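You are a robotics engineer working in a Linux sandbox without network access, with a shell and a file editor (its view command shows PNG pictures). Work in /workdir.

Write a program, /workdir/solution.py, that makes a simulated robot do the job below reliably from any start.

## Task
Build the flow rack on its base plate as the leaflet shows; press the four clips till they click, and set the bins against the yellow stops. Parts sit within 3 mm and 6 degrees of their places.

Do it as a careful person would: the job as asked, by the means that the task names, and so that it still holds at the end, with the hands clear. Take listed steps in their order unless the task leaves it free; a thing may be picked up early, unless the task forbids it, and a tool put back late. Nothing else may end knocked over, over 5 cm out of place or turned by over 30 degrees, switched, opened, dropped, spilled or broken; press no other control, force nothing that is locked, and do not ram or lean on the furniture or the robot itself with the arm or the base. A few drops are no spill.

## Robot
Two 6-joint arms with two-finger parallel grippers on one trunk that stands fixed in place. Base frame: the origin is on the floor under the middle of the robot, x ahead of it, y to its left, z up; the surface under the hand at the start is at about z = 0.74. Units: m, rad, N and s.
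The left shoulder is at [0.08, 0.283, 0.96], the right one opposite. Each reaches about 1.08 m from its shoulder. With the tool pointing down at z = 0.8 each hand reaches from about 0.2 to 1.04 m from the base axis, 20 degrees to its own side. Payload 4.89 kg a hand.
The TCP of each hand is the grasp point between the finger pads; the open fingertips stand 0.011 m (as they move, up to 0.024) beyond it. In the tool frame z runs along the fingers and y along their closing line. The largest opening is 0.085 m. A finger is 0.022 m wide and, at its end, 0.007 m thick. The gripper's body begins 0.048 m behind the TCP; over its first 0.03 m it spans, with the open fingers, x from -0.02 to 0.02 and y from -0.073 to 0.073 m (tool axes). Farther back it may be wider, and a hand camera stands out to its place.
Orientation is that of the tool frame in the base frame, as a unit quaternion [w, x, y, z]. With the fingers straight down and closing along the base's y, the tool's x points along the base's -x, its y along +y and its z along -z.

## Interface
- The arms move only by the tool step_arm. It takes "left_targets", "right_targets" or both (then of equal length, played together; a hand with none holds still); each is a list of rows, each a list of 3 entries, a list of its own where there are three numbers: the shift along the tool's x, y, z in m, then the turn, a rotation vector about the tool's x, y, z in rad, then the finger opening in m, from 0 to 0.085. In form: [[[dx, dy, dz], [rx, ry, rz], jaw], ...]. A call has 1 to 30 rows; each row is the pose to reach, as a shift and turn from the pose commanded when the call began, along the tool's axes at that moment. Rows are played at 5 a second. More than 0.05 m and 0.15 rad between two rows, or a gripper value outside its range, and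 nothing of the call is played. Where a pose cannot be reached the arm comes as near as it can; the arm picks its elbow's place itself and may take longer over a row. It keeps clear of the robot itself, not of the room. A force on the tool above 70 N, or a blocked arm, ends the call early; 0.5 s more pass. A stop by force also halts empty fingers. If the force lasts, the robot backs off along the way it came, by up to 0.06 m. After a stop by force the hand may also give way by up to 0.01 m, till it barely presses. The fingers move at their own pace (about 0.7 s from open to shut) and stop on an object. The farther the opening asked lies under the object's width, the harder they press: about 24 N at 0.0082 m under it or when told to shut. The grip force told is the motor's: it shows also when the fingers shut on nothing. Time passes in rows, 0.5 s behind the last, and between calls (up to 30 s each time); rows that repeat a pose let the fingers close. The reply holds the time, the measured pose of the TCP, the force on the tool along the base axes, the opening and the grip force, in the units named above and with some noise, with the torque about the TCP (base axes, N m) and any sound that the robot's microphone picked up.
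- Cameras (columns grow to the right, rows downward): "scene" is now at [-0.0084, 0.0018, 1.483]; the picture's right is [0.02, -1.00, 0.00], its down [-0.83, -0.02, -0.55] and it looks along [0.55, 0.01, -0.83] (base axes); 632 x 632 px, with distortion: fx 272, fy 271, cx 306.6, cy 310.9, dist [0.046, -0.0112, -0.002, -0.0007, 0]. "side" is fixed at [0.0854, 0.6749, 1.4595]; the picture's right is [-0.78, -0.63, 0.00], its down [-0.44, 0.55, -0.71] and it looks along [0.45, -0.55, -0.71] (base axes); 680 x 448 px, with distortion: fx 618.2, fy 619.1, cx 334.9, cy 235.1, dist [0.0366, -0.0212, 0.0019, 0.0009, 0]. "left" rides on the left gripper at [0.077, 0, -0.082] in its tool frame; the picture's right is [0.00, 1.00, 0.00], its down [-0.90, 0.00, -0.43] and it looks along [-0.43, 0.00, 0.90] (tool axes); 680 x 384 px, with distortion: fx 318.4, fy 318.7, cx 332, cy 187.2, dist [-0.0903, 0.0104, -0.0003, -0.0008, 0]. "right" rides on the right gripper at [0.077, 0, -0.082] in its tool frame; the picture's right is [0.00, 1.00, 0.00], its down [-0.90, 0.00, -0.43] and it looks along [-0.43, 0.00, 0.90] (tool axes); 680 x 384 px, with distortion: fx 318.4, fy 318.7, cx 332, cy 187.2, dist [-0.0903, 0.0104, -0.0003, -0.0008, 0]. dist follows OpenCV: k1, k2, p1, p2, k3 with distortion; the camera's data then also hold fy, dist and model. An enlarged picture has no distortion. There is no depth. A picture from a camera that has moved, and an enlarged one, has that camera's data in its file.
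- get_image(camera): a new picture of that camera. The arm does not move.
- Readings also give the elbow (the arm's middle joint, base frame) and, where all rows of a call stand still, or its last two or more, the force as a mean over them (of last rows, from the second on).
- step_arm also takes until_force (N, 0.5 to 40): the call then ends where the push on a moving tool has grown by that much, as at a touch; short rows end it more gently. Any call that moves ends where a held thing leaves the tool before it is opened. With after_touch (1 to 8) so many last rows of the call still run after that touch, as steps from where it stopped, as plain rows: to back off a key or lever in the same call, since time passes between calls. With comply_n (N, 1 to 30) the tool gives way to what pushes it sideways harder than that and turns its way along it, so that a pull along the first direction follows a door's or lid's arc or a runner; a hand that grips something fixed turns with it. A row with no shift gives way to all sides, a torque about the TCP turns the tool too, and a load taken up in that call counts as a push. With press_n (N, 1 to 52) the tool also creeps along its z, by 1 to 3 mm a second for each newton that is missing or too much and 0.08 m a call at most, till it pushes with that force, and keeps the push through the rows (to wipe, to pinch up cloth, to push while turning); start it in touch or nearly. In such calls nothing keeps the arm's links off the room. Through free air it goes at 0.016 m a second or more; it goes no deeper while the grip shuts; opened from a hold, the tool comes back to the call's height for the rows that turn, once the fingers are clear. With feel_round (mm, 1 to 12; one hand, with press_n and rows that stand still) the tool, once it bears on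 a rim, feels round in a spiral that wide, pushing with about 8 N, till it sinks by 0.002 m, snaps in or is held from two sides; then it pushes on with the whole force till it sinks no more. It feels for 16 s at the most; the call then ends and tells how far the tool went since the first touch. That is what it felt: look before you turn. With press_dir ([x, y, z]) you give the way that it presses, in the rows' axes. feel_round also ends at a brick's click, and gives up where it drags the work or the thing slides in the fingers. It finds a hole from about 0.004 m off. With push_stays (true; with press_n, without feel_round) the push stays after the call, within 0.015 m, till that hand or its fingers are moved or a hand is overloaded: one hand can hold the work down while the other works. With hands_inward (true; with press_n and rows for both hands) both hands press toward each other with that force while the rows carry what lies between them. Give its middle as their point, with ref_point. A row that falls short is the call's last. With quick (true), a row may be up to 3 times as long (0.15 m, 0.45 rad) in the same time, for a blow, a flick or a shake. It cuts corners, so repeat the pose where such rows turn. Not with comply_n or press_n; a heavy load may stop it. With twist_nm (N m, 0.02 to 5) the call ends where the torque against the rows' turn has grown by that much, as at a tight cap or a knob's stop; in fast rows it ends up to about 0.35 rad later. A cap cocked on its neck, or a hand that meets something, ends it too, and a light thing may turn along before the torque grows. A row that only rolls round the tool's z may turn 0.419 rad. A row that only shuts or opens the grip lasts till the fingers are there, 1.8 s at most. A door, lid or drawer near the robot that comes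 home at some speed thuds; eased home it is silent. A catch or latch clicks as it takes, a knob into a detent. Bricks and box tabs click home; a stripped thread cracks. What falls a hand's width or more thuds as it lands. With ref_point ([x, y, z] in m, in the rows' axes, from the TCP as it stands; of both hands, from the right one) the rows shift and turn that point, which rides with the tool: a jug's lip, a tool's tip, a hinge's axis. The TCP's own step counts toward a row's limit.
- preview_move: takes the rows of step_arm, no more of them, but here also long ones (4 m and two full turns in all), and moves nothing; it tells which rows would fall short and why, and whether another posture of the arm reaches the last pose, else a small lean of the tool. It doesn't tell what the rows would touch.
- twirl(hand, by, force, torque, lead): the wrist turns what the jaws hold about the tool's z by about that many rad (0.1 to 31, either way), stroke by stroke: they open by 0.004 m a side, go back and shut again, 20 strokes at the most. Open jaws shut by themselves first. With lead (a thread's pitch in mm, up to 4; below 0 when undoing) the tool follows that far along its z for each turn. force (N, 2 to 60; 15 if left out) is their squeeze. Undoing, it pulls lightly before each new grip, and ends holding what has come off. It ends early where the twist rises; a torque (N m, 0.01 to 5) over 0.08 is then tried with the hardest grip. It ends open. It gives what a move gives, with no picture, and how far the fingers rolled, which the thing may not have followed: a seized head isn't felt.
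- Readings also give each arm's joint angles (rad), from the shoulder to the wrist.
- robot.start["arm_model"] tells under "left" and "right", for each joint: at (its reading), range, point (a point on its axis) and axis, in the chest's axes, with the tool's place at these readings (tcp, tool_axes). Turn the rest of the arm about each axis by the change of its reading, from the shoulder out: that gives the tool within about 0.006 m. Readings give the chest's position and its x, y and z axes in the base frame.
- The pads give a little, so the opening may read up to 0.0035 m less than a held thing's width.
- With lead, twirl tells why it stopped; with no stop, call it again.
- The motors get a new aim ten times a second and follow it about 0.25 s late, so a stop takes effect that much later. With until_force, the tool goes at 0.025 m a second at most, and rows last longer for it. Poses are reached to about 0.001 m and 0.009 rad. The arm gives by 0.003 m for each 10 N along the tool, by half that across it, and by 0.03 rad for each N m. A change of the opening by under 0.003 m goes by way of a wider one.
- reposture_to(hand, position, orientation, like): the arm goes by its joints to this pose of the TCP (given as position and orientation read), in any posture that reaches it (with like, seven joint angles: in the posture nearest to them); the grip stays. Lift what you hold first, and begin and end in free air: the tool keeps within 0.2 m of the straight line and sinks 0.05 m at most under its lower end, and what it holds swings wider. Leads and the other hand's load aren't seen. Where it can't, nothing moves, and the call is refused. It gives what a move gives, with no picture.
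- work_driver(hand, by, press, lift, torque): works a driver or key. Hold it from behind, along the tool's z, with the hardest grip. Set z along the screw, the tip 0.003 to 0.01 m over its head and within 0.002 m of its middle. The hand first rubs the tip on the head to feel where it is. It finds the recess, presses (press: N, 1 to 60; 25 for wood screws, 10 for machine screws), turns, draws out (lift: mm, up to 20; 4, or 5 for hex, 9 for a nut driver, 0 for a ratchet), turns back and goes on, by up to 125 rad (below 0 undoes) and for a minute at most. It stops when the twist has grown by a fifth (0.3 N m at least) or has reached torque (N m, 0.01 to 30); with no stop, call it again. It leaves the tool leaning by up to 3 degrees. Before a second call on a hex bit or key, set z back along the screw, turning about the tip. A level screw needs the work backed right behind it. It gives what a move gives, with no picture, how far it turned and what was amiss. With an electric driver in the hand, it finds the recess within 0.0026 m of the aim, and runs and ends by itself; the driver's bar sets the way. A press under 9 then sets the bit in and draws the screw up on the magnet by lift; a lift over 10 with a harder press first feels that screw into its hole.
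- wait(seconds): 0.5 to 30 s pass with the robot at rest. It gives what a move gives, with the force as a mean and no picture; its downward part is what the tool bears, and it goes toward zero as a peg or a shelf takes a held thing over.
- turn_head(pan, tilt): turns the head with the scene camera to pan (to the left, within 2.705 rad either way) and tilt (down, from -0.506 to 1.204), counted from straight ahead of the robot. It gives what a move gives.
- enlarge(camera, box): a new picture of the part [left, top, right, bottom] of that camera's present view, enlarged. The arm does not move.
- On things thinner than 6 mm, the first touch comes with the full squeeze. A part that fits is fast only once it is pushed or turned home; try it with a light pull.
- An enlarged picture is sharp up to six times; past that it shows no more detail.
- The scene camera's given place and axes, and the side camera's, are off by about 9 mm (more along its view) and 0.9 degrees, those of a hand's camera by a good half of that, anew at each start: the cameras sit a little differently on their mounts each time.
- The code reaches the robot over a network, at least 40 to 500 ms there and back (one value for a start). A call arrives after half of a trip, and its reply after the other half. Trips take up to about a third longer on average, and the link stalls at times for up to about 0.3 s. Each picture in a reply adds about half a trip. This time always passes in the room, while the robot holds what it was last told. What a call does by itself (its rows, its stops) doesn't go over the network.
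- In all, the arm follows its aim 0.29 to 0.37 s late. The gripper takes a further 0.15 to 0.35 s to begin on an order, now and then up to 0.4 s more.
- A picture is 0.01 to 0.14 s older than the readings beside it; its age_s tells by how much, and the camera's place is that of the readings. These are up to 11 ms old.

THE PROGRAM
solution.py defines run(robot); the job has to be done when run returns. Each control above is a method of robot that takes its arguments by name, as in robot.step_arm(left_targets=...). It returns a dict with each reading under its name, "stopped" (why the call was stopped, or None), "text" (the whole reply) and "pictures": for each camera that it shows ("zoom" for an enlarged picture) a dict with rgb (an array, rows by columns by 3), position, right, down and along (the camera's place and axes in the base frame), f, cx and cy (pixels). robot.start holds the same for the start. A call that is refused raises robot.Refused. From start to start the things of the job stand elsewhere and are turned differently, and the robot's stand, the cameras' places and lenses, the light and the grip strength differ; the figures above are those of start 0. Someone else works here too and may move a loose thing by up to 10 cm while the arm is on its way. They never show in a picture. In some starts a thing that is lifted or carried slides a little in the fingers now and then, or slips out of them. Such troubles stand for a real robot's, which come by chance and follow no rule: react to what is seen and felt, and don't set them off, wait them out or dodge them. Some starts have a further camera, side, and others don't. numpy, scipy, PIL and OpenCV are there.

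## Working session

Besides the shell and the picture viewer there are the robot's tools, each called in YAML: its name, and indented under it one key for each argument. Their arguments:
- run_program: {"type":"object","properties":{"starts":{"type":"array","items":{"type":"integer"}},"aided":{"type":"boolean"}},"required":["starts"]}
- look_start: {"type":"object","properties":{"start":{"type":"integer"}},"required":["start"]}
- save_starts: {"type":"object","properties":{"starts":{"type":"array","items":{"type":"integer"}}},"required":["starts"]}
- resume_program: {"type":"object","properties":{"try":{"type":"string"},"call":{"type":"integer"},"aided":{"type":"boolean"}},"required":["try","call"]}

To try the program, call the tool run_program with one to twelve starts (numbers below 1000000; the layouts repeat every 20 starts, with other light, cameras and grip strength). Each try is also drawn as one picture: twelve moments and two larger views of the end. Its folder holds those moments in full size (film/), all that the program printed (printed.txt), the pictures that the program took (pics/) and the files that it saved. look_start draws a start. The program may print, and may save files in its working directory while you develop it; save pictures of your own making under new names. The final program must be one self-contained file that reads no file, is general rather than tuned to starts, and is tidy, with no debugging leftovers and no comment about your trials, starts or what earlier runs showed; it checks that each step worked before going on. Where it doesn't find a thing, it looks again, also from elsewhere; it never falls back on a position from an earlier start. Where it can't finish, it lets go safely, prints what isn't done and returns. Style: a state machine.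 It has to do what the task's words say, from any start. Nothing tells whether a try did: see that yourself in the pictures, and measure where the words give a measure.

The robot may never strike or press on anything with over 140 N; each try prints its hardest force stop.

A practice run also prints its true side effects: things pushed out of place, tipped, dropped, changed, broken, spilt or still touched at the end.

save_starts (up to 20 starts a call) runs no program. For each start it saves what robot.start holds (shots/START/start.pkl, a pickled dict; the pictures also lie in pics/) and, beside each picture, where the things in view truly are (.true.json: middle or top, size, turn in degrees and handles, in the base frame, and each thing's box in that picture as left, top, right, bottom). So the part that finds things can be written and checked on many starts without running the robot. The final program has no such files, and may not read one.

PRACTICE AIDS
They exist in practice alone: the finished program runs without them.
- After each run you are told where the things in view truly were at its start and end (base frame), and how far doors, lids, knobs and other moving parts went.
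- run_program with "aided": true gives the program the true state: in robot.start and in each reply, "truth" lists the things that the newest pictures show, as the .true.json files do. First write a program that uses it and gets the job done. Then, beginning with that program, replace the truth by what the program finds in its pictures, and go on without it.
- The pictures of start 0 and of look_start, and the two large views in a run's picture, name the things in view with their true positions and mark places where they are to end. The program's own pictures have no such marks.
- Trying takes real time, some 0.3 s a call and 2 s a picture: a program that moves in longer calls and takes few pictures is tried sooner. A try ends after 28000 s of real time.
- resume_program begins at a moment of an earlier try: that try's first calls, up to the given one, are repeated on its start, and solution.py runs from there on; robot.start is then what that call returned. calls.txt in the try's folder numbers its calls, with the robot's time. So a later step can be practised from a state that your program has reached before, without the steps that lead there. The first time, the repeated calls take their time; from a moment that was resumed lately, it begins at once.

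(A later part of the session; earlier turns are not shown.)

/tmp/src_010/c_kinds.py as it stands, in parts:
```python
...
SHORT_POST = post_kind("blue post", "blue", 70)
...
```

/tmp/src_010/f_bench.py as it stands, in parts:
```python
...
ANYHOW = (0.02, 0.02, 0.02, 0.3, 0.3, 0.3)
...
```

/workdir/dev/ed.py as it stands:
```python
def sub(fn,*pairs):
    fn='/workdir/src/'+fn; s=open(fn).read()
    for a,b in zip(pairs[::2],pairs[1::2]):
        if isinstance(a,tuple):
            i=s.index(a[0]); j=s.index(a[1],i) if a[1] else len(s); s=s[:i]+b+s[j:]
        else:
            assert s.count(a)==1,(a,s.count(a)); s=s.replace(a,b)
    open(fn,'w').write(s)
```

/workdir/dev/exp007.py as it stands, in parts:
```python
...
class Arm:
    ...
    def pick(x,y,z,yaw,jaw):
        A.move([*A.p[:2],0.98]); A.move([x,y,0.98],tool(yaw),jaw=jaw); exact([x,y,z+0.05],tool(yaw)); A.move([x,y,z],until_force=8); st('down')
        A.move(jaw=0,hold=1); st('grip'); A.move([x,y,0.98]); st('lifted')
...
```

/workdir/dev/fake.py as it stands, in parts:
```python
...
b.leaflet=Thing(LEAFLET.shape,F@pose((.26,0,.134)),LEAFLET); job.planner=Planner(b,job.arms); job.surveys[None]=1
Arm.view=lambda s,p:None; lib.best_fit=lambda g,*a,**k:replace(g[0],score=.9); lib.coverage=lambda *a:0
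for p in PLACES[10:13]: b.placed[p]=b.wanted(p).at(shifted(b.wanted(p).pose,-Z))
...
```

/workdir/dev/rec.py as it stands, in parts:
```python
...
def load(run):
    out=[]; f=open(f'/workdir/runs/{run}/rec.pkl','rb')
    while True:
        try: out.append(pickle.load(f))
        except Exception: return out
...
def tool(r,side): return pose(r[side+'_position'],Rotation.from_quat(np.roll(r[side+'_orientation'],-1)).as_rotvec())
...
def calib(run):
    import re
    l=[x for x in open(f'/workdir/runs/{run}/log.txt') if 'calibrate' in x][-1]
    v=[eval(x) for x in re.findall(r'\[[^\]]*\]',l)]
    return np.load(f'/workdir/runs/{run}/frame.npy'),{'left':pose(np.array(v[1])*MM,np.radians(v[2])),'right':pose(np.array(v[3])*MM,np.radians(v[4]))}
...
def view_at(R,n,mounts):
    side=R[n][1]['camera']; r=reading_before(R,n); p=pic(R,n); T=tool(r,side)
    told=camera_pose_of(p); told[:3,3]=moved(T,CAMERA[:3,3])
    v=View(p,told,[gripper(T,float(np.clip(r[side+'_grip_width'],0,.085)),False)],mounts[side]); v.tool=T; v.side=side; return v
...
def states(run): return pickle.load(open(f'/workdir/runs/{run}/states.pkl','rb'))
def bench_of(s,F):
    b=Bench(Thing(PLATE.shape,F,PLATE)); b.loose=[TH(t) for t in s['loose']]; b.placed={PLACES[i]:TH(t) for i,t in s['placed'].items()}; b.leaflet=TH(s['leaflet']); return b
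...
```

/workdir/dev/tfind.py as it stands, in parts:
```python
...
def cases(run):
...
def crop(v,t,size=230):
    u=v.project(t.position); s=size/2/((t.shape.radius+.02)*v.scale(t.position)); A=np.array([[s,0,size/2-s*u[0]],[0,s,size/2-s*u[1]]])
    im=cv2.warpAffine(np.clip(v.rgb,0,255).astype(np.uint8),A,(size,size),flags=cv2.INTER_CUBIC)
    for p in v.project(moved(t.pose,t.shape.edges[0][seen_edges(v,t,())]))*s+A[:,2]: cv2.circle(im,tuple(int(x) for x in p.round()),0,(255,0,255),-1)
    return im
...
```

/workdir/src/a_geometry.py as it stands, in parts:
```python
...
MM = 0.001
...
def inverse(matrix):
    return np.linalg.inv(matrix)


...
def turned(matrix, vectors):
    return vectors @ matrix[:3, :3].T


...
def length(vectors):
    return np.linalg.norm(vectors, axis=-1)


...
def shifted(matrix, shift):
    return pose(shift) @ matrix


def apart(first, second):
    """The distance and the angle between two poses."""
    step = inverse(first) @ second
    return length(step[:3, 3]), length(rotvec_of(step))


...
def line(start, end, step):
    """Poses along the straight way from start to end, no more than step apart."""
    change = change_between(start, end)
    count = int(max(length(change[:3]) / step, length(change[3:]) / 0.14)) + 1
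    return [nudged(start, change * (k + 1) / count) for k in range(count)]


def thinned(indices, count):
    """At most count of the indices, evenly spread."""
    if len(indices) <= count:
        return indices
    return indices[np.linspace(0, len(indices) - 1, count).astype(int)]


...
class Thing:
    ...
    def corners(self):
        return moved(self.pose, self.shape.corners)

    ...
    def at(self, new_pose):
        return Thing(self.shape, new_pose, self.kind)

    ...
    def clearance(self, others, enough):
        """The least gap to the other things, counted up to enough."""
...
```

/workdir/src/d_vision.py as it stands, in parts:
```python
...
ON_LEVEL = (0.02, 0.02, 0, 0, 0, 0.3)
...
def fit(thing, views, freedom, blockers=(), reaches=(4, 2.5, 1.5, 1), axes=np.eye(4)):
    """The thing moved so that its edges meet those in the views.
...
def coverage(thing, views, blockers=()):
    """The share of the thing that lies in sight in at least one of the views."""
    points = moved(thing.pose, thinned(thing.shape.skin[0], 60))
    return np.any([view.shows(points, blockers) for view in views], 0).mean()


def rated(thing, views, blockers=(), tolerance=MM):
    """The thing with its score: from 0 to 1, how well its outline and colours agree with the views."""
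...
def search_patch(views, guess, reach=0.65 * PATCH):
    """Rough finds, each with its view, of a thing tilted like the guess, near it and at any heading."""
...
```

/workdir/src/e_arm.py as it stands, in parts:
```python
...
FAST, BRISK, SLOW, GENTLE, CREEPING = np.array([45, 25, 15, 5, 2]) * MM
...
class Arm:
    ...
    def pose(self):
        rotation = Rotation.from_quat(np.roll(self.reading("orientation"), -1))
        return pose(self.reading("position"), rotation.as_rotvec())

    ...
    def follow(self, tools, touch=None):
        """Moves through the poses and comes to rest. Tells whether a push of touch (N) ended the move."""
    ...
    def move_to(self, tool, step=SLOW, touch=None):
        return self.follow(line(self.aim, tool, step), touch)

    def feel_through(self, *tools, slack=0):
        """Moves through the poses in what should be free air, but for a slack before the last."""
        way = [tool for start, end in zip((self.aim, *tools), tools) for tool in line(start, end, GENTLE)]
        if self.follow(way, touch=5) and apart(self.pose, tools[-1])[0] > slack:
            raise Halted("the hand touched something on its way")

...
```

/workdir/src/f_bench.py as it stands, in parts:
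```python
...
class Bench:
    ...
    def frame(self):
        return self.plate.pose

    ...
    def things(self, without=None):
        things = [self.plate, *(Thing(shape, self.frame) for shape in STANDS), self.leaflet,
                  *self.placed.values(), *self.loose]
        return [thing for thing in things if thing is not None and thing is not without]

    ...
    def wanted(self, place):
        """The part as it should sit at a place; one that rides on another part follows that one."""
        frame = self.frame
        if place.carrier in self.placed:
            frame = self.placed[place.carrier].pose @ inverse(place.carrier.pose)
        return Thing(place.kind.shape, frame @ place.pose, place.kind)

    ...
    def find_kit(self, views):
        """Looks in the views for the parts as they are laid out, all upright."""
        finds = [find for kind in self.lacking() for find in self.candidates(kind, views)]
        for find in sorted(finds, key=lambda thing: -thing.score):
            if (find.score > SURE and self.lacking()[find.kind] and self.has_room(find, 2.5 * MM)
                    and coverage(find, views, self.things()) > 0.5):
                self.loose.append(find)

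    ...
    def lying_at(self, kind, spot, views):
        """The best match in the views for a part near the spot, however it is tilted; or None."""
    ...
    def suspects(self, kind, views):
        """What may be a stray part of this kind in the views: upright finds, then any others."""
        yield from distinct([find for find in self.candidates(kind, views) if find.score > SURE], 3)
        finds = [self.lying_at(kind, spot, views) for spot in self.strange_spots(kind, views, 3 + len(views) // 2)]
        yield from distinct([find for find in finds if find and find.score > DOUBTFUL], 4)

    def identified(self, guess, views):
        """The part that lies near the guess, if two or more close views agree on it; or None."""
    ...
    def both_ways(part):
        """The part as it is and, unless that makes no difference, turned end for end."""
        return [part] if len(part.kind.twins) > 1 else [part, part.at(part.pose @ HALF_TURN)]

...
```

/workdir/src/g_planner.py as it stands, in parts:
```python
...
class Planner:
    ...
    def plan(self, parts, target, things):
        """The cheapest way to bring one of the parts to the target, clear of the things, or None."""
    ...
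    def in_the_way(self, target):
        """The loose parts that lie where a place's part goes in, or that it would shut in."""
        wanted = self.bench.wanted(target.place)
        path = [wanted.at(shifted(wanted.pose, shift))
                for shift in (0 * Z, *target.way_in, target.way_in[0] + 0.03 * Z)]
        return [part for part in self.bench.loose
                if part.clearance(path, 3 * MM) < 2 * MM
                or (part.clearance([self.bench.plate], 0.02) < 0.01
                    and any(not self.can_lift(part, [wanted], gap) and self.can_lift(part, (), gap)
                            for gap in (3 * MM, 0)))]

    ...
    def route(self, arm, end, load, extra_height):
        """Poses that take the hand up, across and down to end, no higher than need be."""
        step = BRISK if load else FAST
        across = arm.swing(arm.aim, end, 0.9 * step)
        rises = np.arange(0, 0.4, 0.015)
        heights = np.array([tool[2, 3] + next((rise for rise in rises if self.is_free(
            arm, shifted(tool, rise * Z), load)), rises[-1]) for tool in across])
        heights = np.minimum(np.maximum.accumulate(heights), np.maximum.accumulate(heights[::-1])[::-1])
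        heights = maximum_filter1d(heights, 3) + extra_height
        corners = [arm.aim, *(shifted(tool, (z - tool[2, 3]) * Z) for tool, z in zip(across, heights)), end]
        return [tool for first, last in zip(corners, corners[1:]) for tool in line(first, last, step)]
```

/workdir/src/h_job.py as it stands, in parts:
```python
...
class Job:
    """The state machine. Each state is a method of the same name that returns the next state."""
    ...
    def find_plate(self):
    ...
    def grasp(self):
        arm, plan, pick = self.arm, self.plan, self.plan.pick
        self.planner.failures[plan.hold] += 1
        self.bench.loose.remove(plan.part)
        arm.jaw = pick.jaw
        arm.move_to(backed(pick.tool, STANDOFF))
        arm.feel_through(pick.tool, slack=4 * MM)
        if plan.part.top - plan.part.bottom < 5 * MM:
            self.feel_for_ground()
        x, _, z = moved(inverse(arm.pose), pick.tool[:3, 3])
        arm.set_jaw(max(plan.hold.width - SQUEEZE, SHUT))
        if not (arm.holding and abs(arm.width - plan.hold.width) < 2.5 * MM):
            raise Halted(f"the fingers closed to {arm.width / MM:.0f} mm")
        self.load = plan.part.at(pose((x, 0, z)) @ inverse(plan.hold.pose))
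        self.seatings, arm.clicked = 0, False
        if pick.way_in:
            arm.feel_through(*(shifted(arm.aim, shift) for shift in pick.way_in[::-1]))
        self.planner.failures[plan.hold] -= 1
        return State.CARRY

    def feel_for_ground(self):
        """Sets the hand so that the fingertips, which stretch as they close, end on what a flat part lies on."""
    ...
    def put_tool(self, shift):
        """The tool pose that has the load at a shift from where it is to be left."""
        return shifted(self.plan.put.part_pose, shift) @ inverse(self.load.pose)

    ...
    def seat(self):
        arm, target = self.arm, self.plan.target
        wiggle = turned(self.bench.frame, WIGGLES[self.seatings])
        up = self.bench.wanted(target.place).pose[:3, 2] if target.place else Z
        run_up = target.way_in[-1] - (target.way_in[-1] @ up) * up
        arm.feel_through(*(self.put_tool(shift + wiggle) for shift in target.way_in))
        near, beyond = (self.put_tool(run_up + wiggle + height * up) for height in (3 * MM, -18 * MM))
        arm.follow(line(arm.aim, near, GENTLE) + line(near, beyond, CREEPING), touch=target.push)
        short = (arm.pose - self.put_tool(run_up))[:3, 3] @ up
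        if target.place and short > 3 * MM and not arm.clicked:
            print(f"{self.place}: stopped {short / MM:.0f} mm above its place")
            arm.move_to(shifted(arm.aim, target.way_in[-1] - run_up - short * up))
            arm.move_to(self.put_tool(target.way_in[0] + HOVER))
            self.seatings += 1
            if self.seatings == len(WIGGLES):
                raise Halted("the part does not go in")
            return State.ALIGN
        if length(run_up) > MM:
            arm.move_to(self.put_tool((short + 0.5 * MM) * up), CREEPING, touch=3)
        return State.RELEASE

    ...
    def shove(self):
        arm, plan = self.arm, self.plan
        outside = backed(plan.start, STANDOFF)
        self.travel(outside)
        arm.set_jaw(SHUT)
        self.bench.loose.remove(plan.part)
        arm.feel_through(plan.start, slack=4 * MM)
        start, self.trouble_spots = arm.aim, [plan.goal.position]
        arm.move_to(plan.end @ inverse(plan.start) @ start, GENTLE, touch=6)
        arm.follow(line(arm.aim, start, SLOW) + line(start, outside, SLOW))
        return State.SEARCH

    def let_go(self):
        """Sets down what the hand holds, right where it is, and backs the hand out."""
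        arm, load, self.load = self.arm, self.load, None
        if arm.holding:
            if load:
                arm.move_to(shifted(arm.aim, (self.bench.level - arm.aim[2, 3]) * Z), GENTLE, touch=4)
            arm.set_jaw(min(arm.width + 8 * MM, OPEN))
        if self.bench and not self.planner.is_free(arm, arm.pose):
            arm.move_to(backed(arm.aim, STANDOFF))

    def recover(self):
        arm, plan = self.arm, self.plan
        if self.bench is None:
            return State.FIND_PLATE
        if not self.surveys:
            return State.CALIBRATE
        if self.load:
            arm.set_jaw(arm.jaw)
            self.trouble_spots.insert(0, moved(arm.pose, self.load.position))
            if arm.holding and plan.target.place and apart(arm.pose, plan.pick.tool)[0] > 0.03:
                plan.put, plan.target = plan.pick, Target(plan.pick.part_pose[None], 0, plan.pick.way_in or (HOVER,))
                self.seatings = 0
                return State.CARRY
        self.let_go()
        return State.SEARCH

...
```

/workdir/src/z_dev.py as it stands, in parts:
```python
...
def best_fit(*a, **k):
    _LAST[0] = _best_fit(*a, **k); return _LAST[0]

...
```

```bash
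cd /workdir/dev; cat > /tmp/e4.py <<'EOF'
from ed import sub
sub('a_geometry.py','''def thinned(''','''def path(corners, step):
    """Poses in straight lines from the first of the corners through the others."""
    return [matrix for start, end in zip(corners, corners[1:]) for matrix in line(start, end, step)]


def thinned(''')
sub('e_arm.py','''        way = [tool for start, end in zip((self.aim, *tools), tools) for tool in line(start, end, GENTLE)]
        if self.follow(way, touch=5) and''','''        if self.follow(path([self.aim, *tools], GENTLE), touch=5) and''')
sub('g_planner.py',("        corners = [arm.aim, *(shifted",None),
'''        return path([arm.aim, *(shifted(tool, (z - tool[2, 3]) * Z) for tool, z in zip(across, heights)), end], step)
''')
sub('h_job.py',
'''        self.load = plan.part.at(pose((x, 0, z)) @ inverse(plan.hold.pose))
        self.seatings, arm.clicked = 0, False
        if pick.way_in:
            arm.feel_through(*(shifted(arm.aim, shift) for shift in pick.way_in[::-1]))
        self.planner.failures[plan.hold] -= 1
''','''        if pick.way_in:
            arm.feel_through(*(shifted(arm.aim, shift) for shift in pick.way_in[::-1]))
        self.planner.failures[plan.hold] -= 1
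        self.load = plan.part.at(pose((x, 0, z)) @ inverse(plan.hold.pose))
        self.seatings, arm.clicked = 0, False
''',
("        arm.feel_through(*(self.put_tool(shift + wiggle)", "            self.seatings += 1"),
'''        way_in = [arm.aim, *(self.put_tool(shift + wiggle) for shift in target.way_in)]
        near, beyond = (self.put_tool(run_up + wiggle + height * up) for height in (3 * MM, -18 * MM))
        if not arm.follow(path(way_in, GENTLE), touch=5):
            arm.follow(line(arm.aim, near, GENTLE) + line(near, beyond, CREEPING), touch=target.push)
        short = (arm.pose - self.put_tool(run_up))[:3, 3] @ up
        if target.place and short > 3 * MM and not arm.clicked:
            print(f"{self.place}: stopped {short / MM:.0f} mm above its place")
            clear = shifted(arm.aim, max(target.way_in[-1] @ up - short, 0) * up)
            arm.follow(path([arm.aim, clear, way_in[0]], SLOW))
''',
'''        arm.follow(line(arm.aim, start, SLOW) + line(start, outside, SLOW))''','''        arm.follow(path([arm.aim, start, outside], SLOW))''',
'''        arm, load, self.load = self.arm, self.load, None
        if arm.holding:
            if load:
                arm.move_to(shifted(arm.aim, (self.bench.level - arm.aim[2, 3]) * Z), GENTLE, touch=4)
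''','''        arm, self.load = self.arm, None
        if arm.holding:
            arm.move_to(shifted(arm.aim, (self.bench.level - arm.aim[2, 3]) * Z), GENTLE, touch=4)
''',
" and apart(arm.pose, plan.pick.tool)[0] > 0.03:",":")
sub('g_planner.py','''        path = [wanted.at(shifted(wanted.pose, shift))
                for shift in''','''        passing = [wanted.at(shifted(wanted.pose, shift))
                   for shift in''',"part.clearance(path, 3 * MM)","part.clearance(passing, 3 * MM)")
EOF
PYTHONPATH=. python3 /tmp/e4.py; sed -n '/^def line/,/^def path/p' ../src/a_geometry.py; sed -i "s/Arm.view=lambda s,p:None/Arm.view=lambda s,p:type('V',(),{'eye':s.pose[:3,3]})/" fake.py; OMP_NUM_THREADS=1 python3 fake.py 1 & OMP_NUM_THREADS=1 python3 fake.py 17; wait; cd ..; ./build.sh dev 0.3; rm -rf /tmp/src_011; cp -r src /tmp/src_011; df -h /workdir | tail -1
```

```text
def line(start, end, step):
    """Poses along the straight way from start to end, no more than step apart."""
    change = change_between(start, end)
    count = int(max(length(change[:3]) / step, length(change[3:]) / 0.14)) + 1
    return [nudged(start, change * (k + 1) / count) for k in range(count)]


def path(corners, step):
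19 415.8 9.102467060089111
19 362.6 11.837941408157349
2232 solution.py
/dev/vda        252G  3.0G   79G   4% /
```

```bash
cd /workdir; ls runs | tail -3; grep -n "^_DROPS" solution.py; wc -l solution.py; diff -rq src /tmp/src_011
```

```text
010_start15
010_start5
010_start6
2199:_DROPS = 0.3
2232 solution.py
```

run_program:
  starts: [16,17,18,19,0,1,8]
  aided: true

```text
start 16: the program ran to its end; ended at 11 s after 3 calls; force stops 0; side effects: none; picture: runs/011_start16/film.png
truly, at the start (base frame, m): long cream post middle [0.563, 0.045, 0.787], turned 123.0 degrees; black pipe saddle middle [0.522, 0.079, 0.762], turned -38.0 degrees; long cream post middle [0.73, -0.101, 0.787], turned -151.0 degrees; black pipe saddle middle [0.622, -0.135, 0.762], turned 77.0 degrees; short blue post middle [0.365, 0.133, 0.775], turned -40.0 degrees; black pipe saddle middle [0.507, -0.004, 0.762], turned -31.0 degrees; short blue post middle [0.691, -0.052, 0.775], turned -49.0 degrees; black pipe saddle middle [0.692, -0.184, 0.762], turned -40.0 degrees; grey pipe rail middle [0.612, 0.216, 0.76], turned 45.0 degrees; grey pipe rail middle [0.839, -0.01, 0.76], turned 45.0 degrees; white glide track middle [0.577, 0.273, 0.759], turned -45.0 degrees; small red bin middle [0.456, 0.172, 0.761], turned 31.0 degrees; white glide track middle [0.904, -0.083, 0.759], turned -65.0 degrees; small yellow bin middle [0.809, -0.208, 0.761], turned 61.0 degrees; green sign middle [0.563, -0.059, 0.766], turned -45.0 degrees; steel pipe clip middle [0.611, 0.026, 0.753], turned -42.0 degrees
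truly, at the end (base frame, m): long cream post middle [0.563, 0.045, 0.787], turned 123.0 degrees; black pipe saddle middle [0.522, 0.079, 0.762], turned -38.0 degrees; long cream post middle [0.73, -0.101, 0.787], turned -151.0 degrees; black pipe saddle middle [0.622, -0.135, 0.762], turned 77.0 degrees; short blue post middle [0.365, 0.133, 0.775], turned -40.0 degrees; black pipe saddle middle [0.507, -0.004, 0.762], turned -31.0 degrees; short blue post middle [0.691, -0.052, 0.775], turned -49.0 degrees; black pipe saddle middle [0.692, -0.184, 0.762], turned -40.0 degrees; grey pipe rail middle [0.612, 0.216, 0.76], turned 45.0 degrees; grey pipe rail middle [0.839, -0.01, 0.76], turned 45.0 degrees; white glide track middle [0.577, 0.273, 0.759], turned -45.0 degrees; small red bin middle [0.456, 0.172, 0.761], turned 31.0 degrees; white glide track middle [0.904, -0.083, 0.759], turned -65.0 degrees; small yellow bin middle [0.809, -0.208, 0.761], turned 61.0 degrees; green sign middle [0.563, -0.059, 0.766], turned -45.0 degrees; steel pipe clip middle [0.611, 0.026, 0.753], turned -42.0 degrees
 = fn(); return nxt
  File "solution.py", line 1804, in find_plate
    for find in spot_plate(wide, TABLE_HEIGHT):
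                ~~~~~~~~~~^^^^^^^^^^^^^^^^^^^^
  File "solution.py", line 1105, in spot_plate
    return distinct([find for guess in guesses for find in search_patch([view], guess, 0.07)], 3)
  File "solution.py", line 892, in distinct
    for find in sorted(finds, key=lambda thing: -thing.score):
                ~~~~~~^^^^^^^^^^^^^^^^^^^^^^^^^^^^^^^^^^^^^^^
  File "solution.py", line 892, in <lambda>
    for find in sorted(finds, key=lambda thing: -thing.score):
                                                 ^^^^^^^^^^^
AttributeError: 'tuple' object has no attribute 'score'

start 17: the program ran to its end; ended at 10 s after 3 calls; force stops 0; side effects: none; picture: runs/011_start17/film.png
truly, at the start (base frame, m): long cream post middle [0.274, -0.107, 0.787], turned 170.0 degrees; black pipe saddle middle [0.262, 0.104, 0.762], turned -179.0 degrees; long cream post middle [0.341, -0.115, 0.787], turned 20.0 degrees; black pipe saddle middle [0.251, -0.275, 0.762], turned -122.0 degrees; short blue post middle [0.386, 0.251, 0.775], turned -13.0 degrees; black pipe saddle middle [0.251, 0.18, 0.762], turned -87.0 degrees; short blue post middle [0.22, -0.044, 0.775], turned -60.0 degrees; black pipe saddle middle [0.225, -0.167, 0.762], turned 116.0 degrees; grey pipe rail middle [0.486, 0.17, 0.76], turned 0.0 degrees; grey pipe rail middle [0.496, -0.029, 0.762], turned 106.0 degrees; white glide track middle [0.515, 0.242, 0.759], turned -91.0 degrees; small red bin middle [0.333, 0.15, 0.761], turned -170.0 degrees; white glide track middle [0.495, -0.24, 0.759], turned -93.0 degrees; small yellow bin middle [0.341, -0.208, 0.761], turned 0.0 degrees; green sign middle [0.256, 0.01, 0.766], turned -90.0 degrees; steel pipe clip middle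 [0.354, 0.046, 0.753], turned 24.0 degrees
truly, at the end (base frame, m): long cream post middle [0.274, -0.107, 0.787], turned 170.0 degrees; black pipe saddle middle [0.262, 0.104, 0.762], turned -179.0 degrees; long cream post middle [0.341, -0.115, 0.787], turned 20.0 degrees; black pipe saddle middle [0.251, -0.275, 0.762], turned -122.0 degrees; short blue post middle [0.386, 0.251, 0.775], turned -13.0 degrees; black pipe saddle middle [0.251, 0.18, 0.762], turned -87.0 degrees; short blue post middle [0.22, -0.044, 0.775], turned -60.0 degrees; black pipe saddle middle [0.225, -0.167, 0.762], turned 116.0 degrees; grey pipe rail middle [0.486, 0.17, 0.76], turned 0.0 degrees; grey pipe rail middle [0.496, -0.029, 0.762], turned 106.0 degrees; white glide track middle [0.515, 0.242, 0.759], turned -91.0 degrees; small red bin middle [0.333, 0.15, 0.761], turned -170.0 degrees; white glide track middle [0.495, -0.24, 0.759], turned -93.0 degrees; small yellow bin middle [0.341, -0.208, 0.761], turned 0.0 degrees; green sign middle [0.256, 0.01, 0.766], turned -90.0 degrees; steel pipe clip middle [0.354, 0.046, 0.753], turned 24.0 degrees
 = fn(); return nxt
  File "solution.py", line 1804, in find_plate
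    for find in spot_plate(wide, TABLE_HEIGHT):
                ~~~~~~~~~~^^^^^^^^^^^^^^^^^^^^
  File "solution.py", line 1105, in spot_plate
    return distinct([find for guess in guesses for find in search_patch([view], guess, 0.07)], 3)
  File "solution.py", line 892, in distinct
    for find in sorted(finds, key=lambda thing: -thing.score):
                ~~~~~~^^^^^^^^^^^^^^^^^^^^^^^^^^^^^^^^^^^^^^^
  File "solution.py", line 892, in <lambda>
    for find in sorted(finds, key=lambda thing: -thing.score):
                                                 ^^^^^^^^^^^
AttributeError: 'tuple' object has no attribute 'score'

start 18: the program ran to its end; ended at 12 s after 4 calls; force stops 0; side effects: none; picture: runs/011_start18/film.png
truly, at the start (base frame, m): long cream post middle [0.338, -0.138, 0.787], turned 106.0 degrees; black pipe saddle middle [0.276, -0.179, 0.762], turned 27.0 degrees; long cream post middle [0.237, -0.567, 0.787], turned -1.0 degrees; black pipe saddle middle [0.264, -0.453, 0.762], turned 111.0 degrees; short blue post middle [0.34, -0.205, 0.775], turned -60.0 degrees; black pipe saddle middle [0.278, -0.1, 0.762], turned -93.0 degrees; short blue post middle [0.357, -0.369, 0.775], turned -155.0 degrees; black pipe saddle middle [0.333, -0.431, 0.762], turned -104.0 degrees; grey pipe rail middle [0.493, -0.314, 0.762], turned -92.0 degrees; grey pipe rail middle [0.486, -0.45, 0.76], turned 0.0 degrees; white glide track middle [0.496, -0.042, 0.759], turned -89.0 degrees; small red bin middle [0.35, -0.05, 0.761], turned -3.0 degrees; white glide track middle [0.494, -0.545, 0.759], turned -93.0 degrees; small yellow bin middle [0.315, -0.52, 0.761], turned 91.0 degrees; green sign middle [0.256, -0.29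, 0.766], turned -90.0 degrees; steel pipe clip middle [0.301, -0.365, 0.753], turned -83.0 degrees
truly, at the end (base frame, m): long cream post middle [0.338, -0.138, 0.787], turned 106.0 degrees; black pipe saddle middle [0.276, -0.179, 0.762], turned 27.0 degrees; long cream post middle [0.237, -0.567, 0.787], turned -1.0 degrees; black pipe saddle middle [0.264, -0.453, 0.762], turned 111.0 degrees; short blue post middle [0.34, -0.205, 0.775], turned -60.0 degrees; black pipe saddle middle [0.278, -0.1, 0.762], turned -93.0 degrees; short blue post middle [0.357, -0.369, 0.775], turned -155.0 degrees; black pipe saddle middle [0.333, -0.431, 0.762], turned -104.0 degrees; grey pipe rail middle [0.493, -0.314, 0.762], turned -92.0 degrees; grey pipe rail middle [0.486, -0.45, 0.76], turned 0.0 degrees; white glide track middle [0.496, -0.042, 0.759], turned -89.0 degrees; small red bin middle [0.35, -0.05, 0.761], turned -3.0 degrees; white glide track middle [0.494, -0.545, 0.759], turned -93.0 degrees; small yellow bin middle [0.315, -0.52, 0.761], turned 91.0 degrees; green sign middle [0.256, -0.29, 0.766], turned -90.0 degrees; steel pipe clip middle [0.301, -0.365, 0.753], turned -83.0 degrees
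 = fn(); return nxt
  File "solution.py", line 1804, in find_plate
    for find in spot_plate(wide, TABLE_HEIGHT):
                ~~~~~~~~~~^^^^^^^^^^^^^^^^^^^^
  File "solution.py", line 1105, in spot_plate
    return distinct([find for guess in guesses for find in search_patch([view], guess, 0.07)], 3)
  File "solution.py", line 892, in distinct
    for find in sorted(finds, key=lambda thing: -thing.score):
                ~~~~~~^^^^^^^^^^^^^^^^^^^^^^^^^^^^^^^^^^^^^^^
  File "solution.py", line 892, in <lambda>
    for find in sorted(finds, key=lambda thing: -thing.score):
                                                 ^^^^^^^^^^^
AttributeError: 'tuple' object has no attribute 'score'

start 19: the program ran to its end; ended at 10 s after 3 calls; force stops 0; side effects: none; picture: runs/011_start19/film.png
truly, at the start (base frame, m): long cream post middle [0.423, 0.065, 0.787], turned -34.0 degrees; black pipe saddle middle [0.373, -0.031, 0.762], turned -37.0 degrees; long cream post middle [0.592, -0.079, 0.787], turned 61.0 degrees; black pipe saddle middle [0.499, -0.159, 0.762], turned 46.0 degrees; short blue post middle [0.452, 0.004, 0.775], turned -46.0 degrees; black pipe saddle middle [0.33, 0.023, 0.762], turned -55.0 degrees; short blue post middle [0.561, -0.141, 0.775], turned -48.0 degrees; black pipe saddle middle [0.605, -0.254, 0.762], turned -111.0 degrees; grey pipe rail middle [0.506, 0.181, 0.76], turned 45.0 degrees; grey pipe rail middle [0.629, 0.075, 0.762], turned 10.0 degrees; white glide track middle [0.465, 0.274, 0.759], turned -48.0 degrees; small red bin middle [0.357, 0.141, 0.761], turned 43.0 degrees; white glide track middle [0.81, -0.066, 0.759], turned 177.0 degrees; small yellow bin middle [0.648, -0.159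, 0.761], turned 57.0 degrees; green sign middle [0.457, -0.095, 0.766], turned -45.0 degrees; steel pipe clip middle [0.492, -0.029, 0.753], turned 120.0 degrees
truly, at the end (base frame, m): long cream post middle [0.423, 0.065, 0.787], turned -34.0 degrees; black pipe saddle middle [0.373, -0.031, 0.762], turned -37.0 degrees; long cream post middle [0.592, -0.079, 0.787], turned 61.0 degrees; black pipe saddle middle [0.499, -0.159, 0.762], turned 46.0 degrees; short blue post middle [0.452, 0.004, 0.775], turned -46.0 degrees; black pipe saddle middle [0.33, 0.023, 0.762], turned -55.0 degrees; short blue post middle [0.561, -0.141, 0.775], turned -48.0 degrees; black pipe saddle middle [0.605, -0.254, 0.762], turned -111.0 degrees; grey pipe rail middle [0.506, 0.181, 0.76], turned 45.0 degrees; grey pipe rail middle [0.629, 0.075, 0.762], turned 10.0 degrees; white glide track middle [0.465, 0.274, 0.759], turned -48.0 degrees; small red bin middle [0.357, 0.141, 0.761], turned 43.0 degrees; white glide track middle [0.81, -0.066, 0.759], turned 177.0 degrees; small yellow bin middle [0.648, -0.159, 0.761], turned 57.0 degrees; green sign middle [0.457, -0.095, 0.766], turned -45.0 degrees; steel pipe clip middle [0.492, -0.029, 0.753], turned 120.0 degrees
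 = fn(); return nxt
  File "solution.py", line 1804, in find_plate
    for find in spot_plate(wide, TABLE_HEIGHT):
                ~~~~~~~~~~^^^^^^^^^^^^^^^^^^^^
  File "solution.py", line 1105, in spot_plate
    return distinct([find for guess in guesses for find in search_patch([view], guess, 0.07)], 3)
  File "solution.py", line 892, in distinct
    for find in sorted(finds, key=lambda thing: -thing.score):
                ~~~~~~^^^^^^^^^^^^^^^^^^^^^^^^^^^^^^^^^^^^^^^
  File "solution.py", line 892, in <lambda>
    for find in sorted(finds, key=lambda thing: -thing.score):
                                                 ^^^^^^^^^^^
AttributeError: 'tuple' object has no attribute 'score'

start 0: the program ran to its end; ended at 11 s after 3 calls; force stops 0; side effects: none; picture: runs/011_start0/film.png
truly, at the start (base frame, m): long cream post middle [0.382, -0.1, 0.787], turned -172.0 degrees; black pipe saddle middle [0.314, 0.142, 0.762], turned -69.0 degrees; long cream post middle [0.348, -0.227, 0.787], turned -42.0 degrees; black pipe saddle middle [0.303, -0.019, 0.762], turned -150.0 degrees; short blue post middle [0.38, 0.188, 0.775], turned -172.0 degrees; black pipe saddle middle [0.315, 0.242, 0.762], turned -165.0 degrees; short blue post middle [0.381, -0.03, 0.775], turned -91.0 degrees; black pipe saddle middle [0.307, -0.121, 0.762], turned -66.0 degrees; grey pipe rail middle [0.56, 0.124, 0.762], turned 125.0 degrees; grey pipe rail middle [0.536, -0.1, 0.76], turned 0.0 degrees; white glide track middle [0.539, 0.292, 0.759], turned -94.0 degrees; small red bin middle [0.396, 0.288, 0.761], turned 1.0 degrees; white glide track middle [0.667, -0.184, 0.759], turned 100.0 degrees; small yellow bin middle [0.431, -0.21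, 0.761], turned -120.0 degrees; green sign middle [0.306, 0.06, 0.766], turned -90.0 degrees; steel pipe clip middle [0.401, 0.123, 0.753], turned -87.0 degrees
truly, at the end (base frame, m): long cream post middle [0.382, -0.1, 0.787], turned -172.0 degrees; black pipe saddle middle [0.314, 0.142, 0.762], turned -69.0 degrees; long cream post middle [0.348, -0.227, 0.787], turned -42.0 degrees; black pipe saddle middle [0.303, -0.019, 0.762], turned -150.0 degrees; short blue post middle [0.38, 0.188, 0.775], turned -172.0 degrees; black pipe saddle middle [0.315, 0.242, 0.762], turned -165.0 degrees; short blue post middle [0.381, -0.03, 0.775], turned -91.0 degrees; black pipe saddle middle [0.307, -0.121, 0.762], turned -66.0 degrees; grey pipe rail middle [0.56, 0.124, 0.762], turned 125.0 degrees; grey pipe rail middle [0.536, -0.1, 0.76], turned 0.0 degrees; white glide track middle [0.539, 0.292, 0.759], turned -94.0 degrees; small red bin middle [0.396, 0.288, 0.761], turned 1.0 degrees; white glide track middle [0.667, -0.184, 0.759], turned 100.0 degrees; small yellow bin middle [0.431, -0.21, 0.761], turned -120.0 degrees; green sign middle [0.306, 0.06, 0.766], turned -90.0 degrees; steel pipe clip middle [0.401, 0.123, 0.753], turned -87.0 degrees
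 = fn(); return nxt
  File "solution.py", line 1804, in find_plate
    for find in spot_plate(wide, TABLE_HEIGHT):
                ~~~~~~~~~~^^^^^^^^^^^^^^^^^^^^
  File "solution.py", line 1105, in spot_plate
    return distinct([find for guess in guesses for find in search_patch([view], guess, 0.07)], 3)
  File "solution.py", line 892, in distinct
    for find in sorted(finds, key=lambda thing: -thing.score):
                ~~~~~~^^^^^^^^^^^^^^^^^^^^^^^^^^^^^^^^^^^^^^^
  File "solution.py", line 892, in <lambda>
    for find in sorted(finds, key=lambda thing: -thing.score):
                                                 ^^^^^^^^^^^
AttributeError: 'tuple' object has no attribute 'score'

start 1: the program ran to its end; ended at 11 s after 3 calls; force stops 0; side effects: none; picture: runs/011_start1/film.png
truly, at the start (base frame, m): long cream post middle [0.66, 0.144, 0.787], turned -78.0 degrees; black pipe saddle middle [0.666, -0.049, 0.762], turned -95.0 degrees; long cream post middle [0.918, -0.199, 0.787], turned -117.0 degrees; black pipe saddle middle [0.714, -0.175, 0.762], turned 9.0 degrees; short blue post middle [0.398, 0.105, 0.775], turned -10.0 degrees; black pipe saddle middle [0.478, 0.024, 0.762], turned -91.0 degrees; short blue post middle [0.575, 0.119, 0.775], turned 34.0 degrees; black pipe saddle middle [0.734, -0.093, 0.762], turned 105.0 degrees; grey pipe rail middle [0.768, 0.089, 0.762], turned 65.0 degrees; grey pipe rail middle [0.874, -0.045, 0.76], turned 45.0 degrees; white glide track middle [0.601, 0.262, 0.759], turned -43.0 degrees; small red bin middle [0.5, 0.152, 0.761], turned 36.0 degrees; white glide track middle [0.928, -0.097, 0.759], turned -42.0 degrees; small yellow bin middle [0.836, -0.231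, 0.761], turned 139.0 degrees; green sign middle [0.598, -0.095, 0.766], turned -45.0 degrees; steel pipe clip middle [0.555, -0.017, 0.753], turned 134.0 degrees
truly, at the end (base frame, m): long cream post middle [0.66, 0.144, 0.787], turned -78.0 degrees; black pipe saddle middle [0.666, -0.049, 0.762], turned -95.0 degrees; long cream post middle [0.918, -0.199, 0.787], turned -117.0 degrees; black pipe saddle middle [0.714, -0.175, 0.762], turned 9.0 degrees; short blue post middle [0.398, 0.105, 0.775], turned -10.0 degrees; black pipe saddle middle [0.478, 0.024, 0.762], turned -91.0 degrees; short blue post middle [0.575, 0.119, 0.775], turned 34.0 degrees; black pipe saddle middle [0.734, -0.093, 0.762], turned 105.0 degrees; grey pipe rail middle [0.768, 0.089, 0.762], turned 65.0 degrees; grey pipe rail middle [0.874, -0.045, 0.76], turned 45.0 degrees; white glide track middle [0.601, 0.262, 0.759], turned -43.0 degrees; small red bin middle [0.5, 0.152, 0.761], turned 36.0 degrees; white glide track middle [0.928, -0.097, 0.759], turned -42.0 degrees; small yellow bin middle [0.836, -0.231, 0.761], turned 139.0 degrees; green sign middle [0.598, -0.095, 0.766], turned -45.0 degrees; steel pipe clip middle [0.555, -0.017, 0.753], turned 134.0 degrees
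 = fn(); return nxt
  File "solution.py", line 1804, in find_plate
    for find in spot_plate(wide, TABLE_HEIGHT):
                ~~~~~~~~~~^^^^^^^^^^^^^^^^^^^^
  File "solution.py", line 1105, in spot_plate
    return distinct([find for guess in guesses for find in search_patch([view], guess, 0.07)], 3)
  File "solution.py", line 892, in distinct
    for find in sorted(finds, key=lambda thing: -thing.score):
                ~~~~~~^^^^^^^^^^^^^^^^^^^^^^^^^^^^^^^^^^^^^^^
  File "solution.py", line 892, in <lambda>
    for find in sorted(finds, key=lambda thing: -thing.score):
                                                 ^^^^^^^^^^^
AttributeError: 'tuple' object has no attribute 'score'

start 8: the program ran to its end; ended at 10 s after 3 calls; force stops 0; side effects: none; picture: runs/011_start8/film.png
truly, at the start (base frame, m): long cream post middle [0.564, 0.119, 0.787], turned 166.0 degrees; black pipe saddle middle [0.395, -0.002, 0.762], turned 25.0 degrees; long cream post middle [0.784, -0.276, 0.787], turned -43.0 degrees; black pipe saddle middle [0.545, -0.22, 0.762], turned 144.0 degrees; short blue post middle [0.525, 0.081, 0.775], turned -24.0 degrees; black pipe saddle middle [0.469, -0.022, 0.762], turned 114.0 degrees; short blue post middle [0.62, -0.196, 0.775], turned 56.0 degrees; black pipe saddle middle [0.671, -0.312, 0.762], turned 40.0 degrees; grey pipe rail middle [0.733, -0.07, 0.754], turned 45.0 degrees; grey pipe rail middle [0.768, -0.081, 0.76], turned 45.0 degrees; white glide track middle [0.481, 0.221, 0.759], turned -42.0 degrees; small red bin middle [0.386, 0.102, 0.761], turned 45.0 degrees; white glide track middle [0.833, -0.144, 0.759], turned -50.0 degrees; small yellow bin middle [0.721, -0.234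, 0.761], turned 34.0 degrees; green sign middle [0.492, -0.13, 0.766], turned -45.0 degrees; steel pipe clip middle [0.536, -0.044, 0.753], turned -57.0 degrees
truly, at the end (base frame, m): long cream post middle [0.564, 0.119, 0.787], turned 166.0 degrees; black pipe saddle middle [0.395, -0.002, 0.762], turned 25.0 degrees; long cream post middle [0.784, -0.276, 0.787], turned -43.0 degrees; black pipe saddle middle [0.545, -0.22, 0.762], turned 144.0 degrees; short blue post middle [0.525, 0.081, 0.775], turned -24.0 degrees; black pipe saddle middle [0.469, -0.022, 0.762], turned 114.0 degrees; short blue post middle [0.62, -0.196, 0.775], turned 56.0 degrees; black pipe saddle middle [0.671, -0.312, 0.762], turned 40.0 degrees; grey pipe rail middle [0.733, -0.07, 0.754], turned 45.0 degrees; grey pipe rail middle [0.768, -0.081, 0.76], turned 45.0 degrees; white glide track middle [0.481, 0.221, 0.759], turned -42.0 degrees; small red bin middle [0.386, 0.102, 0.761], turned 45.0 degrees; white glide track middle [0.833, -0.144, 0.759], turned -50.0 degrees; small yellow bin middle [0.721, -0.234, 0.761], turned 34.0 degrees; green sign middle [0.492, -0.13, 0.766], turned -45.0 degrees; steel pipe clip middle [0.536, -0.044, 0.753], turned -57.0 degrees
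 = fn(); return nxt
  File "solution.py", line 1804, in find_plate
    for find in spot_plate(wide, TABLE_HEIGHT):
                ~~~~~~~~~~^^^^^^^^^^^^^^^^^^^^
  File "solution.py", line 1105, in spot_plate
    return distinct([find for guess in guesses for find in search_patch([view], guess, 0.07)], 3)
  File "solution.py", line 892, in distinct
    for find in sorted(finds, key=lambda thing: -thing.score):
                ~~~~~~^^^^^^^^^^^^^^^^^^^^^^^^^^^^^^^^^^^^^^^
  File "solution.py", line 892, in <lambda>
    for find in sorted(finds, key=lambda thing: -thing.score):
                                                 ^^^^^^^^^^^
AttributeError: 'tuple' object has no attribute 'score'
```

```bash
cd /workdir/dev; PYTHONPATH=. python3 -c "
from ed import sub
sub('f_bench.py','for find in search_patch([view], guess, 0.07)','for find, _ in search_patch([view], guess, 0.07)')"; cat tfind.py; python3 -m pyflakes --version 2>&1 | head -1; python3 -m pylint --version 2>&1 | head -1
```

```text
"""general finder on the views recorded after drops"""
from rec import *
def cases(run):
    R=load(run); S=states(run); F,M=calib(run)
    for k,(nm,a,b) in enumerate(S[:-2]):
        if nm in('carry','seat') and S[k+1][0]=='recover' and S[k+2][0]=='search':
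            s0,s1=S[k+2][1:]; kind=KINDS[a['load'][0]]
            V=[view_at(R,n,M) for n in range(s0['n']+1,s1['n']+1) if R[n][0]=='enlarge']
            W=[view_at(R,n,M) for n in range(S[k+3][1]['n']+1,S[k+3][2]['n']+1) if R[n][0]=='enlarge'] if S[k+3][0]=='survey' else []
            B=bench_of(s0,F); n=(S[k+3][2] if W else s1)['n']
            T={tuple(x['centre']) for m in range(s0['n']+1,n+1) if R[m][0]=='enlarge' for x in truth(R,m) if NAMES.get(x['name']) is kind}
            T=[np.array(c) for c in T if all(length(c-t.position)>.006 for t in B.things() if t.kind is kind)]
            yield s0['n'],kind,B,V,W,T
def crop(v,t,size=230):
    u=v.project(t.position); s=size/2/((t.shape.radius+.02)*v.scale(t.position)); A=np.array([[s,0,size/2-s*u[0]],[0,s,size/2-s*u[1]]])
    im=cv2.warpAffine(np.clip(v.rgb,0,255).astype(np.uint8),A,(size,size),flags=cv2.INTER_CUBIC)
    for p in v.project(moved(t.pose,t.shape.edges[0][seen_edges(v,t,())]))*s+A[:,2]: cv2.circle(im,tuple(int(x) for x in p.round()),0,(255,0,255),-1)
    return im
if __name__=='__main__':
  ims=[]
  for run in sys.argv[2:]:
    for n,kind,B,V,W,T in cases(run):
        for tag,views in (('close',V[:2]),('survey',W)):
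            if not views: continue
            t0=time.time(); spots=list(B.strange_spots(kind,views,4)); t1=time.time()
            fs=[B.lying_at(kind,s,views) for s in spots]
            d=lambda p:min([int(length(p-c)*1e3) for c in T],default=-1)
            print(run[-7:],n,kind.name,tag,' '.join(f'{d(s)}>'+(f'{d(f.position)}/{f.score:.2f}' if f else '-') for s,f in zip(spots,fs)),f'{t1-t0:.0f}+{time.time()-t1:.0f}s',flush=True)
            if any(fs):
                f=best_of(filter(None,fs)); im=crop(max(views,key=lambda v:coverage(f,[v],B.things())),f); cv2.putText(im,f'{run[9:]} {n} {tag[0]} {f.score:.2f}',(3,15),0,.5,(255,255,0),1); ims.append(im)
  pickle.dump(ims,open(sys.argv[1],'wb'))
python3.13: No module named pyflakes
python3.13: No module named pylint
```

```bash
cd /workdir/dev; cat > tid.py <<'EOF'
"""suspects + identified on the views recorded after drops; plate and kit on the first views"""
from tfind import *
for run in sys.argv[1:]:
    R=load(run); S=states(run); F,M=calib(run)
    nm,a,b=[s for s in S if s[0]=='survey'][0]
    V=[view_at(R,n,M) for n in range(a['n']+1,b['n']+1) if R[n][0]=='enlarge']
    B=bench_of(b,F); old=B.loose; B.loose=[]; t0=time.time(); B.find_kit(V)
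    print(run,'kit',len(B.loose),len(old),[round(t.score,2) for t in B.loose if t.kind is SHORT_POST],f'{time.time()-t0:.0f}s',flush=True)
    for n,kind,B,V,W,T in cases(run):
        t0=time.time(); d=lambda p:min([int(length(p-c)*1e3) for c in T],default=-1); out=''
        for s in B.suspects(kind,V[:2]):
            p=B.identified(s,V[:2]); out+=f' {d(s.position)}/{s.score:.2f}>'+(f'{d(p.position)}/{p.score:.2f} up{turned(inverse(p.pose),Z).round(2)}' if p else 'no')
            if p: break
        print(' ',n,kind.name,out,f'{time.time()-t0:.0f}s',flush=True)
EOF
cat > tstart.py <<'EOF'
"""replays the recorded first calls through find_plate"""
from rec import *
run=sys.argv[1]; R=load(run)
def un(r): return {**r,'pictures':{c:{**p,'rgb':cv2.imdecode(p['rgb'],1) if p['rgb'].ndim<3 else p['rgb']} for c,p in r['pictures'].items()}}
class Rep:
    n=0; start=un(R[0][2])
    def __getattr__(s,name):
        def f(**k): Rep.n+=1; assert R[Rep.n][0]==name; return un(R[Rep.n][2])
        return f
j=Job(Rep()); print(j.find_plate(), j.bench.frame[:3,3])
EOF
export OMP_NUM_THREADS=1; python3 tstart.py 010_start5; (timeout 560 python3 tid.py 010_start11 010_start12 010_start13 > /tmp/f1.txt 2>&1 & timeout 560 python3 tid.py 010_start14 010_start15 010_start5 010_start6 > /tmp/f2.txt 2>&1; wait); cat /tmp/f1.txt /tmp/f2.txt
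```

```text
State.CALIBRATE [ 0.485  -0.3472  0.74  ]
010_start11 kit 19 19 [0.75, 0.7] 17s
  99 blue post  3/0.38>no 3s
  261 blue post  1/0.80>1/0.80 up[-1.  0.  0.] 6s
  301 saddle  0/0.72>0/0.73 up[ 0.08  0.   -1.  ] 20s
  343 saddle  0/0.72>0/0.72 up[ 0.76  0.4  -0.5 ] 20s
  544 saddle  0/0.78>0/0.78 up[-0.19 -0.98 -0.07] 20s
010_start12 kit 19 19 [0.76, 0.74] 17s
  64 cream post  5/0.80>no 226/0.58>no 9s
010_start13 kit 19 19 [0.78, 0.63] 16s
  136 saddle  0/0.77>0/0.77 up[0.4  0.91 0.11] 20s
  175 saddle  4/0.46>2/0.72 up[-0.03 -0.19  0.98] 4s
  242 saddle  1/0.75>1/0.75 up[-0.19 -0.98 -0.07] 19s
  337 saddle  0/0.68>0/0.68 up[ 0.01 -0.25  0.97] 18s
010_start14 kit 19 19 [0.84, 0.57] 16s
  137 saddle  4/0.63>no 4/0.57>no 111/0.36>no 14s
  192 saddle  1/0.66>1/0.67 up[-0. -0. -1.] 15s
  393 saddle  2/0.57>2/0.57 up[ 0.18 -0.98 -0.04] 15s
010_start15 kit 19 19 [0.74, 0.7] 18s
  83 cream post  1/0.87>1/0.88 up[1.   0.01 0.02] 11s
  147 blue post  5/0.86>5/0.85 up[-0. -0.  1.] 2s
  183 saddle  89/0.69>89/0.69 up[0. 0. 1.] 5s
  300 clip  316/0.46>no 9/0.46>3/0.61 up[ 0.  0. -1.] 7s
  508 sign  0/0.87>0/0.86 up[-1. -0. -0.] 19s
010_start5 kit 19 19 [0.68, 0.67] 17s
  146 saddle  1/0.73>1/0.73 up[-0. -0.  1.] 4s
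  323 clip  -1/0.73>no -1/0.73>no -1/0.58>no -1/0.31>-1/0.59 up[-0.74 -0.03  0.67] 16s
  369 clip  -1/0.61>-1/0.60 up[0.06 1.   0.04] 14s
  605 track  1/0.80>1/0.80 up[0. 0. 1.] 17s
  659 red bin  3/0.73>1/0.79 up[ 0.01 -0.45  0.89] 38s
010_start6 kit 19 19 [0.81, 0.73] 16s
  67 cream post  201/0.46>no 1/0.80>0/0.78 up[-1. -0.  0.] 12s
```

```bash
cd /workdir/dev; cat > /tmp/t.py <<'EOF'
from tfind import *
ims=[]
for run,want in (('010_start11',99),('010_start12',64),('010_start14',137),('010_start5',323)):
    for n,kind,B,V,W,T in cases(run):
        if n!=want: continue
        V=V[:2]; s=next(B.suspects(kind,V)); hr=B.has_room; 
        import lib
        o=B.things(); g=[fit(w,V,ON_LEVEL,o,(6,4,2.5)) for w in B.both_ways(s)]+list(filter(None,[B.lying_at(kind,s.position,V)])); p=best_fit(g,V,ANYHOW,o,reaches=(2.5,1.5,1))
        print(run,kind.name,round(p.score,2),[(round(rated(p,[v],o).score,2),round(coverage(p,[v],o),2)) for v in V],'bottom',round((p.bottom-B.level)*1e3,1),[(t.kind and t.kind.name,round(p.clearance([t],.01)*1e3,1)) for t in o if p.clearance([t],.01)<0],turned(inverse(p.pose),Z).round(2))
        ims+=[crop(v,p,240) for v in V]
cv2.imwrite('/tmp/a.png',np.vstack([np.hstack(ims[:4]),np.hstack(ims[4:])])[...,::-1])
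EOF
PYTHONPATH=. python3 /tmp/t.py
```

```text
Traceback (most recent call last):
  File "/tmp/t.py", line 1, in <module>
    from tfind import *
  File "/workdir/dev/tfind.py", line 2, in <module>
    from rec import *
  File "/workdir/dev/rec.py", line 1, in <module>
    from lib import *
  File "/workdir/dev/lib.py", line 2, in <module>
    for _f in sorted(glob.glob('/workdir/src/[a-y]_*.py')): exec(compile(open(_f).read(),_f,'exec'))
                                                            ~~~~^^^^^^^^^^^^^^^^^^^^^^^^^^^^^^^^^^^^
  File "/workdir/src/a_geometry.py", line 16, in <module>
    import cv2
ModuleNotFoundError: No module named 'cv2'
```

View /tmp/a.png

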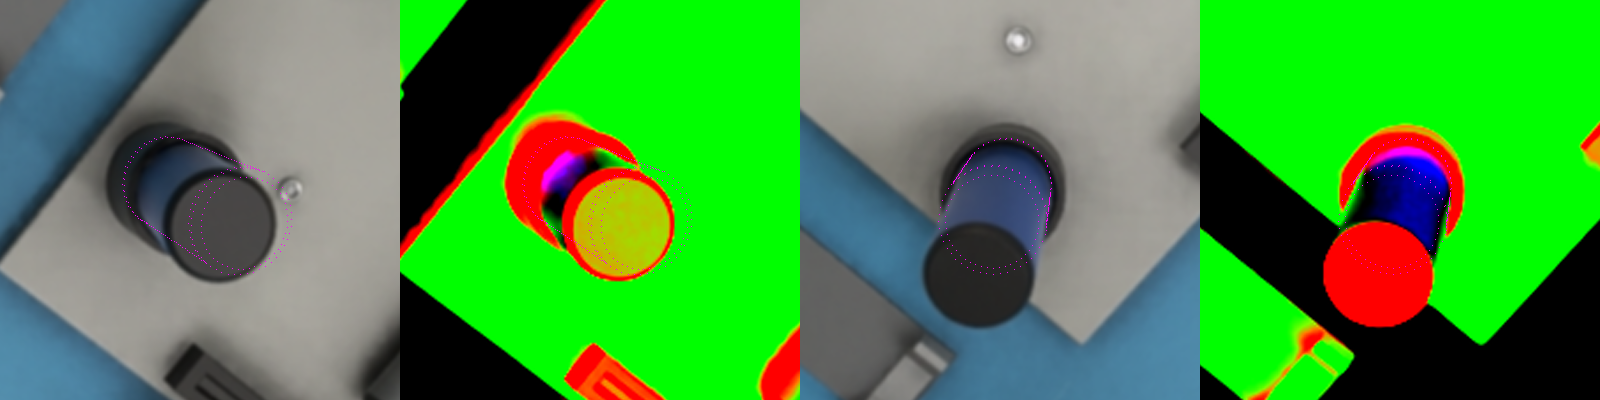

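```bash
cd /workdir/dev; cp /tmp/t.py t_tmp.py; python3 - <<'EOF'
import cv2
im=cv2.imread('/tmp/a.png')[...,::-1]
for x,y in ((965,200),(1000,190),(1040,215),(150,200),(195,160),(860,260),(30,130)): print(im[y,x],end=' ')
EOF
echo; OMP_NUM_THREADS=1 python3 t_tmp.py
```

```text
[ 65  75 105] [ 54  70 107] [ 77  92 131] [52 64 85] [56 65 83] [ 61 112 141] [ 63 111 139] 
010_start11 blue post 0.39 [(0.53, np.float64(0.88)), (0.36, np.float64(0.88))] bottom 23.1 [('base plate', np.float64(-9.9))] [-0.18 -0.25 -0.95]
010_start12 cream post 0.83 [(0.83, np.float64(0.7)), (0.0, np.float64(0.0))] bottom 3.2 [] [-0.57  0.49 -0.66]
010_start14 saddle 0.64 [(0.64, np.float64(1.0)), (0.0, np.float64(0.0))] bottom -2.7 [] [ 0.99 -0.    0.16]
010_start5 clip 0.73 [(0.0, np.float64(0.0)), (0.73, np.float64(1.0))] bottom 1.1 [] [-0.   -0.01  1.  ]
```

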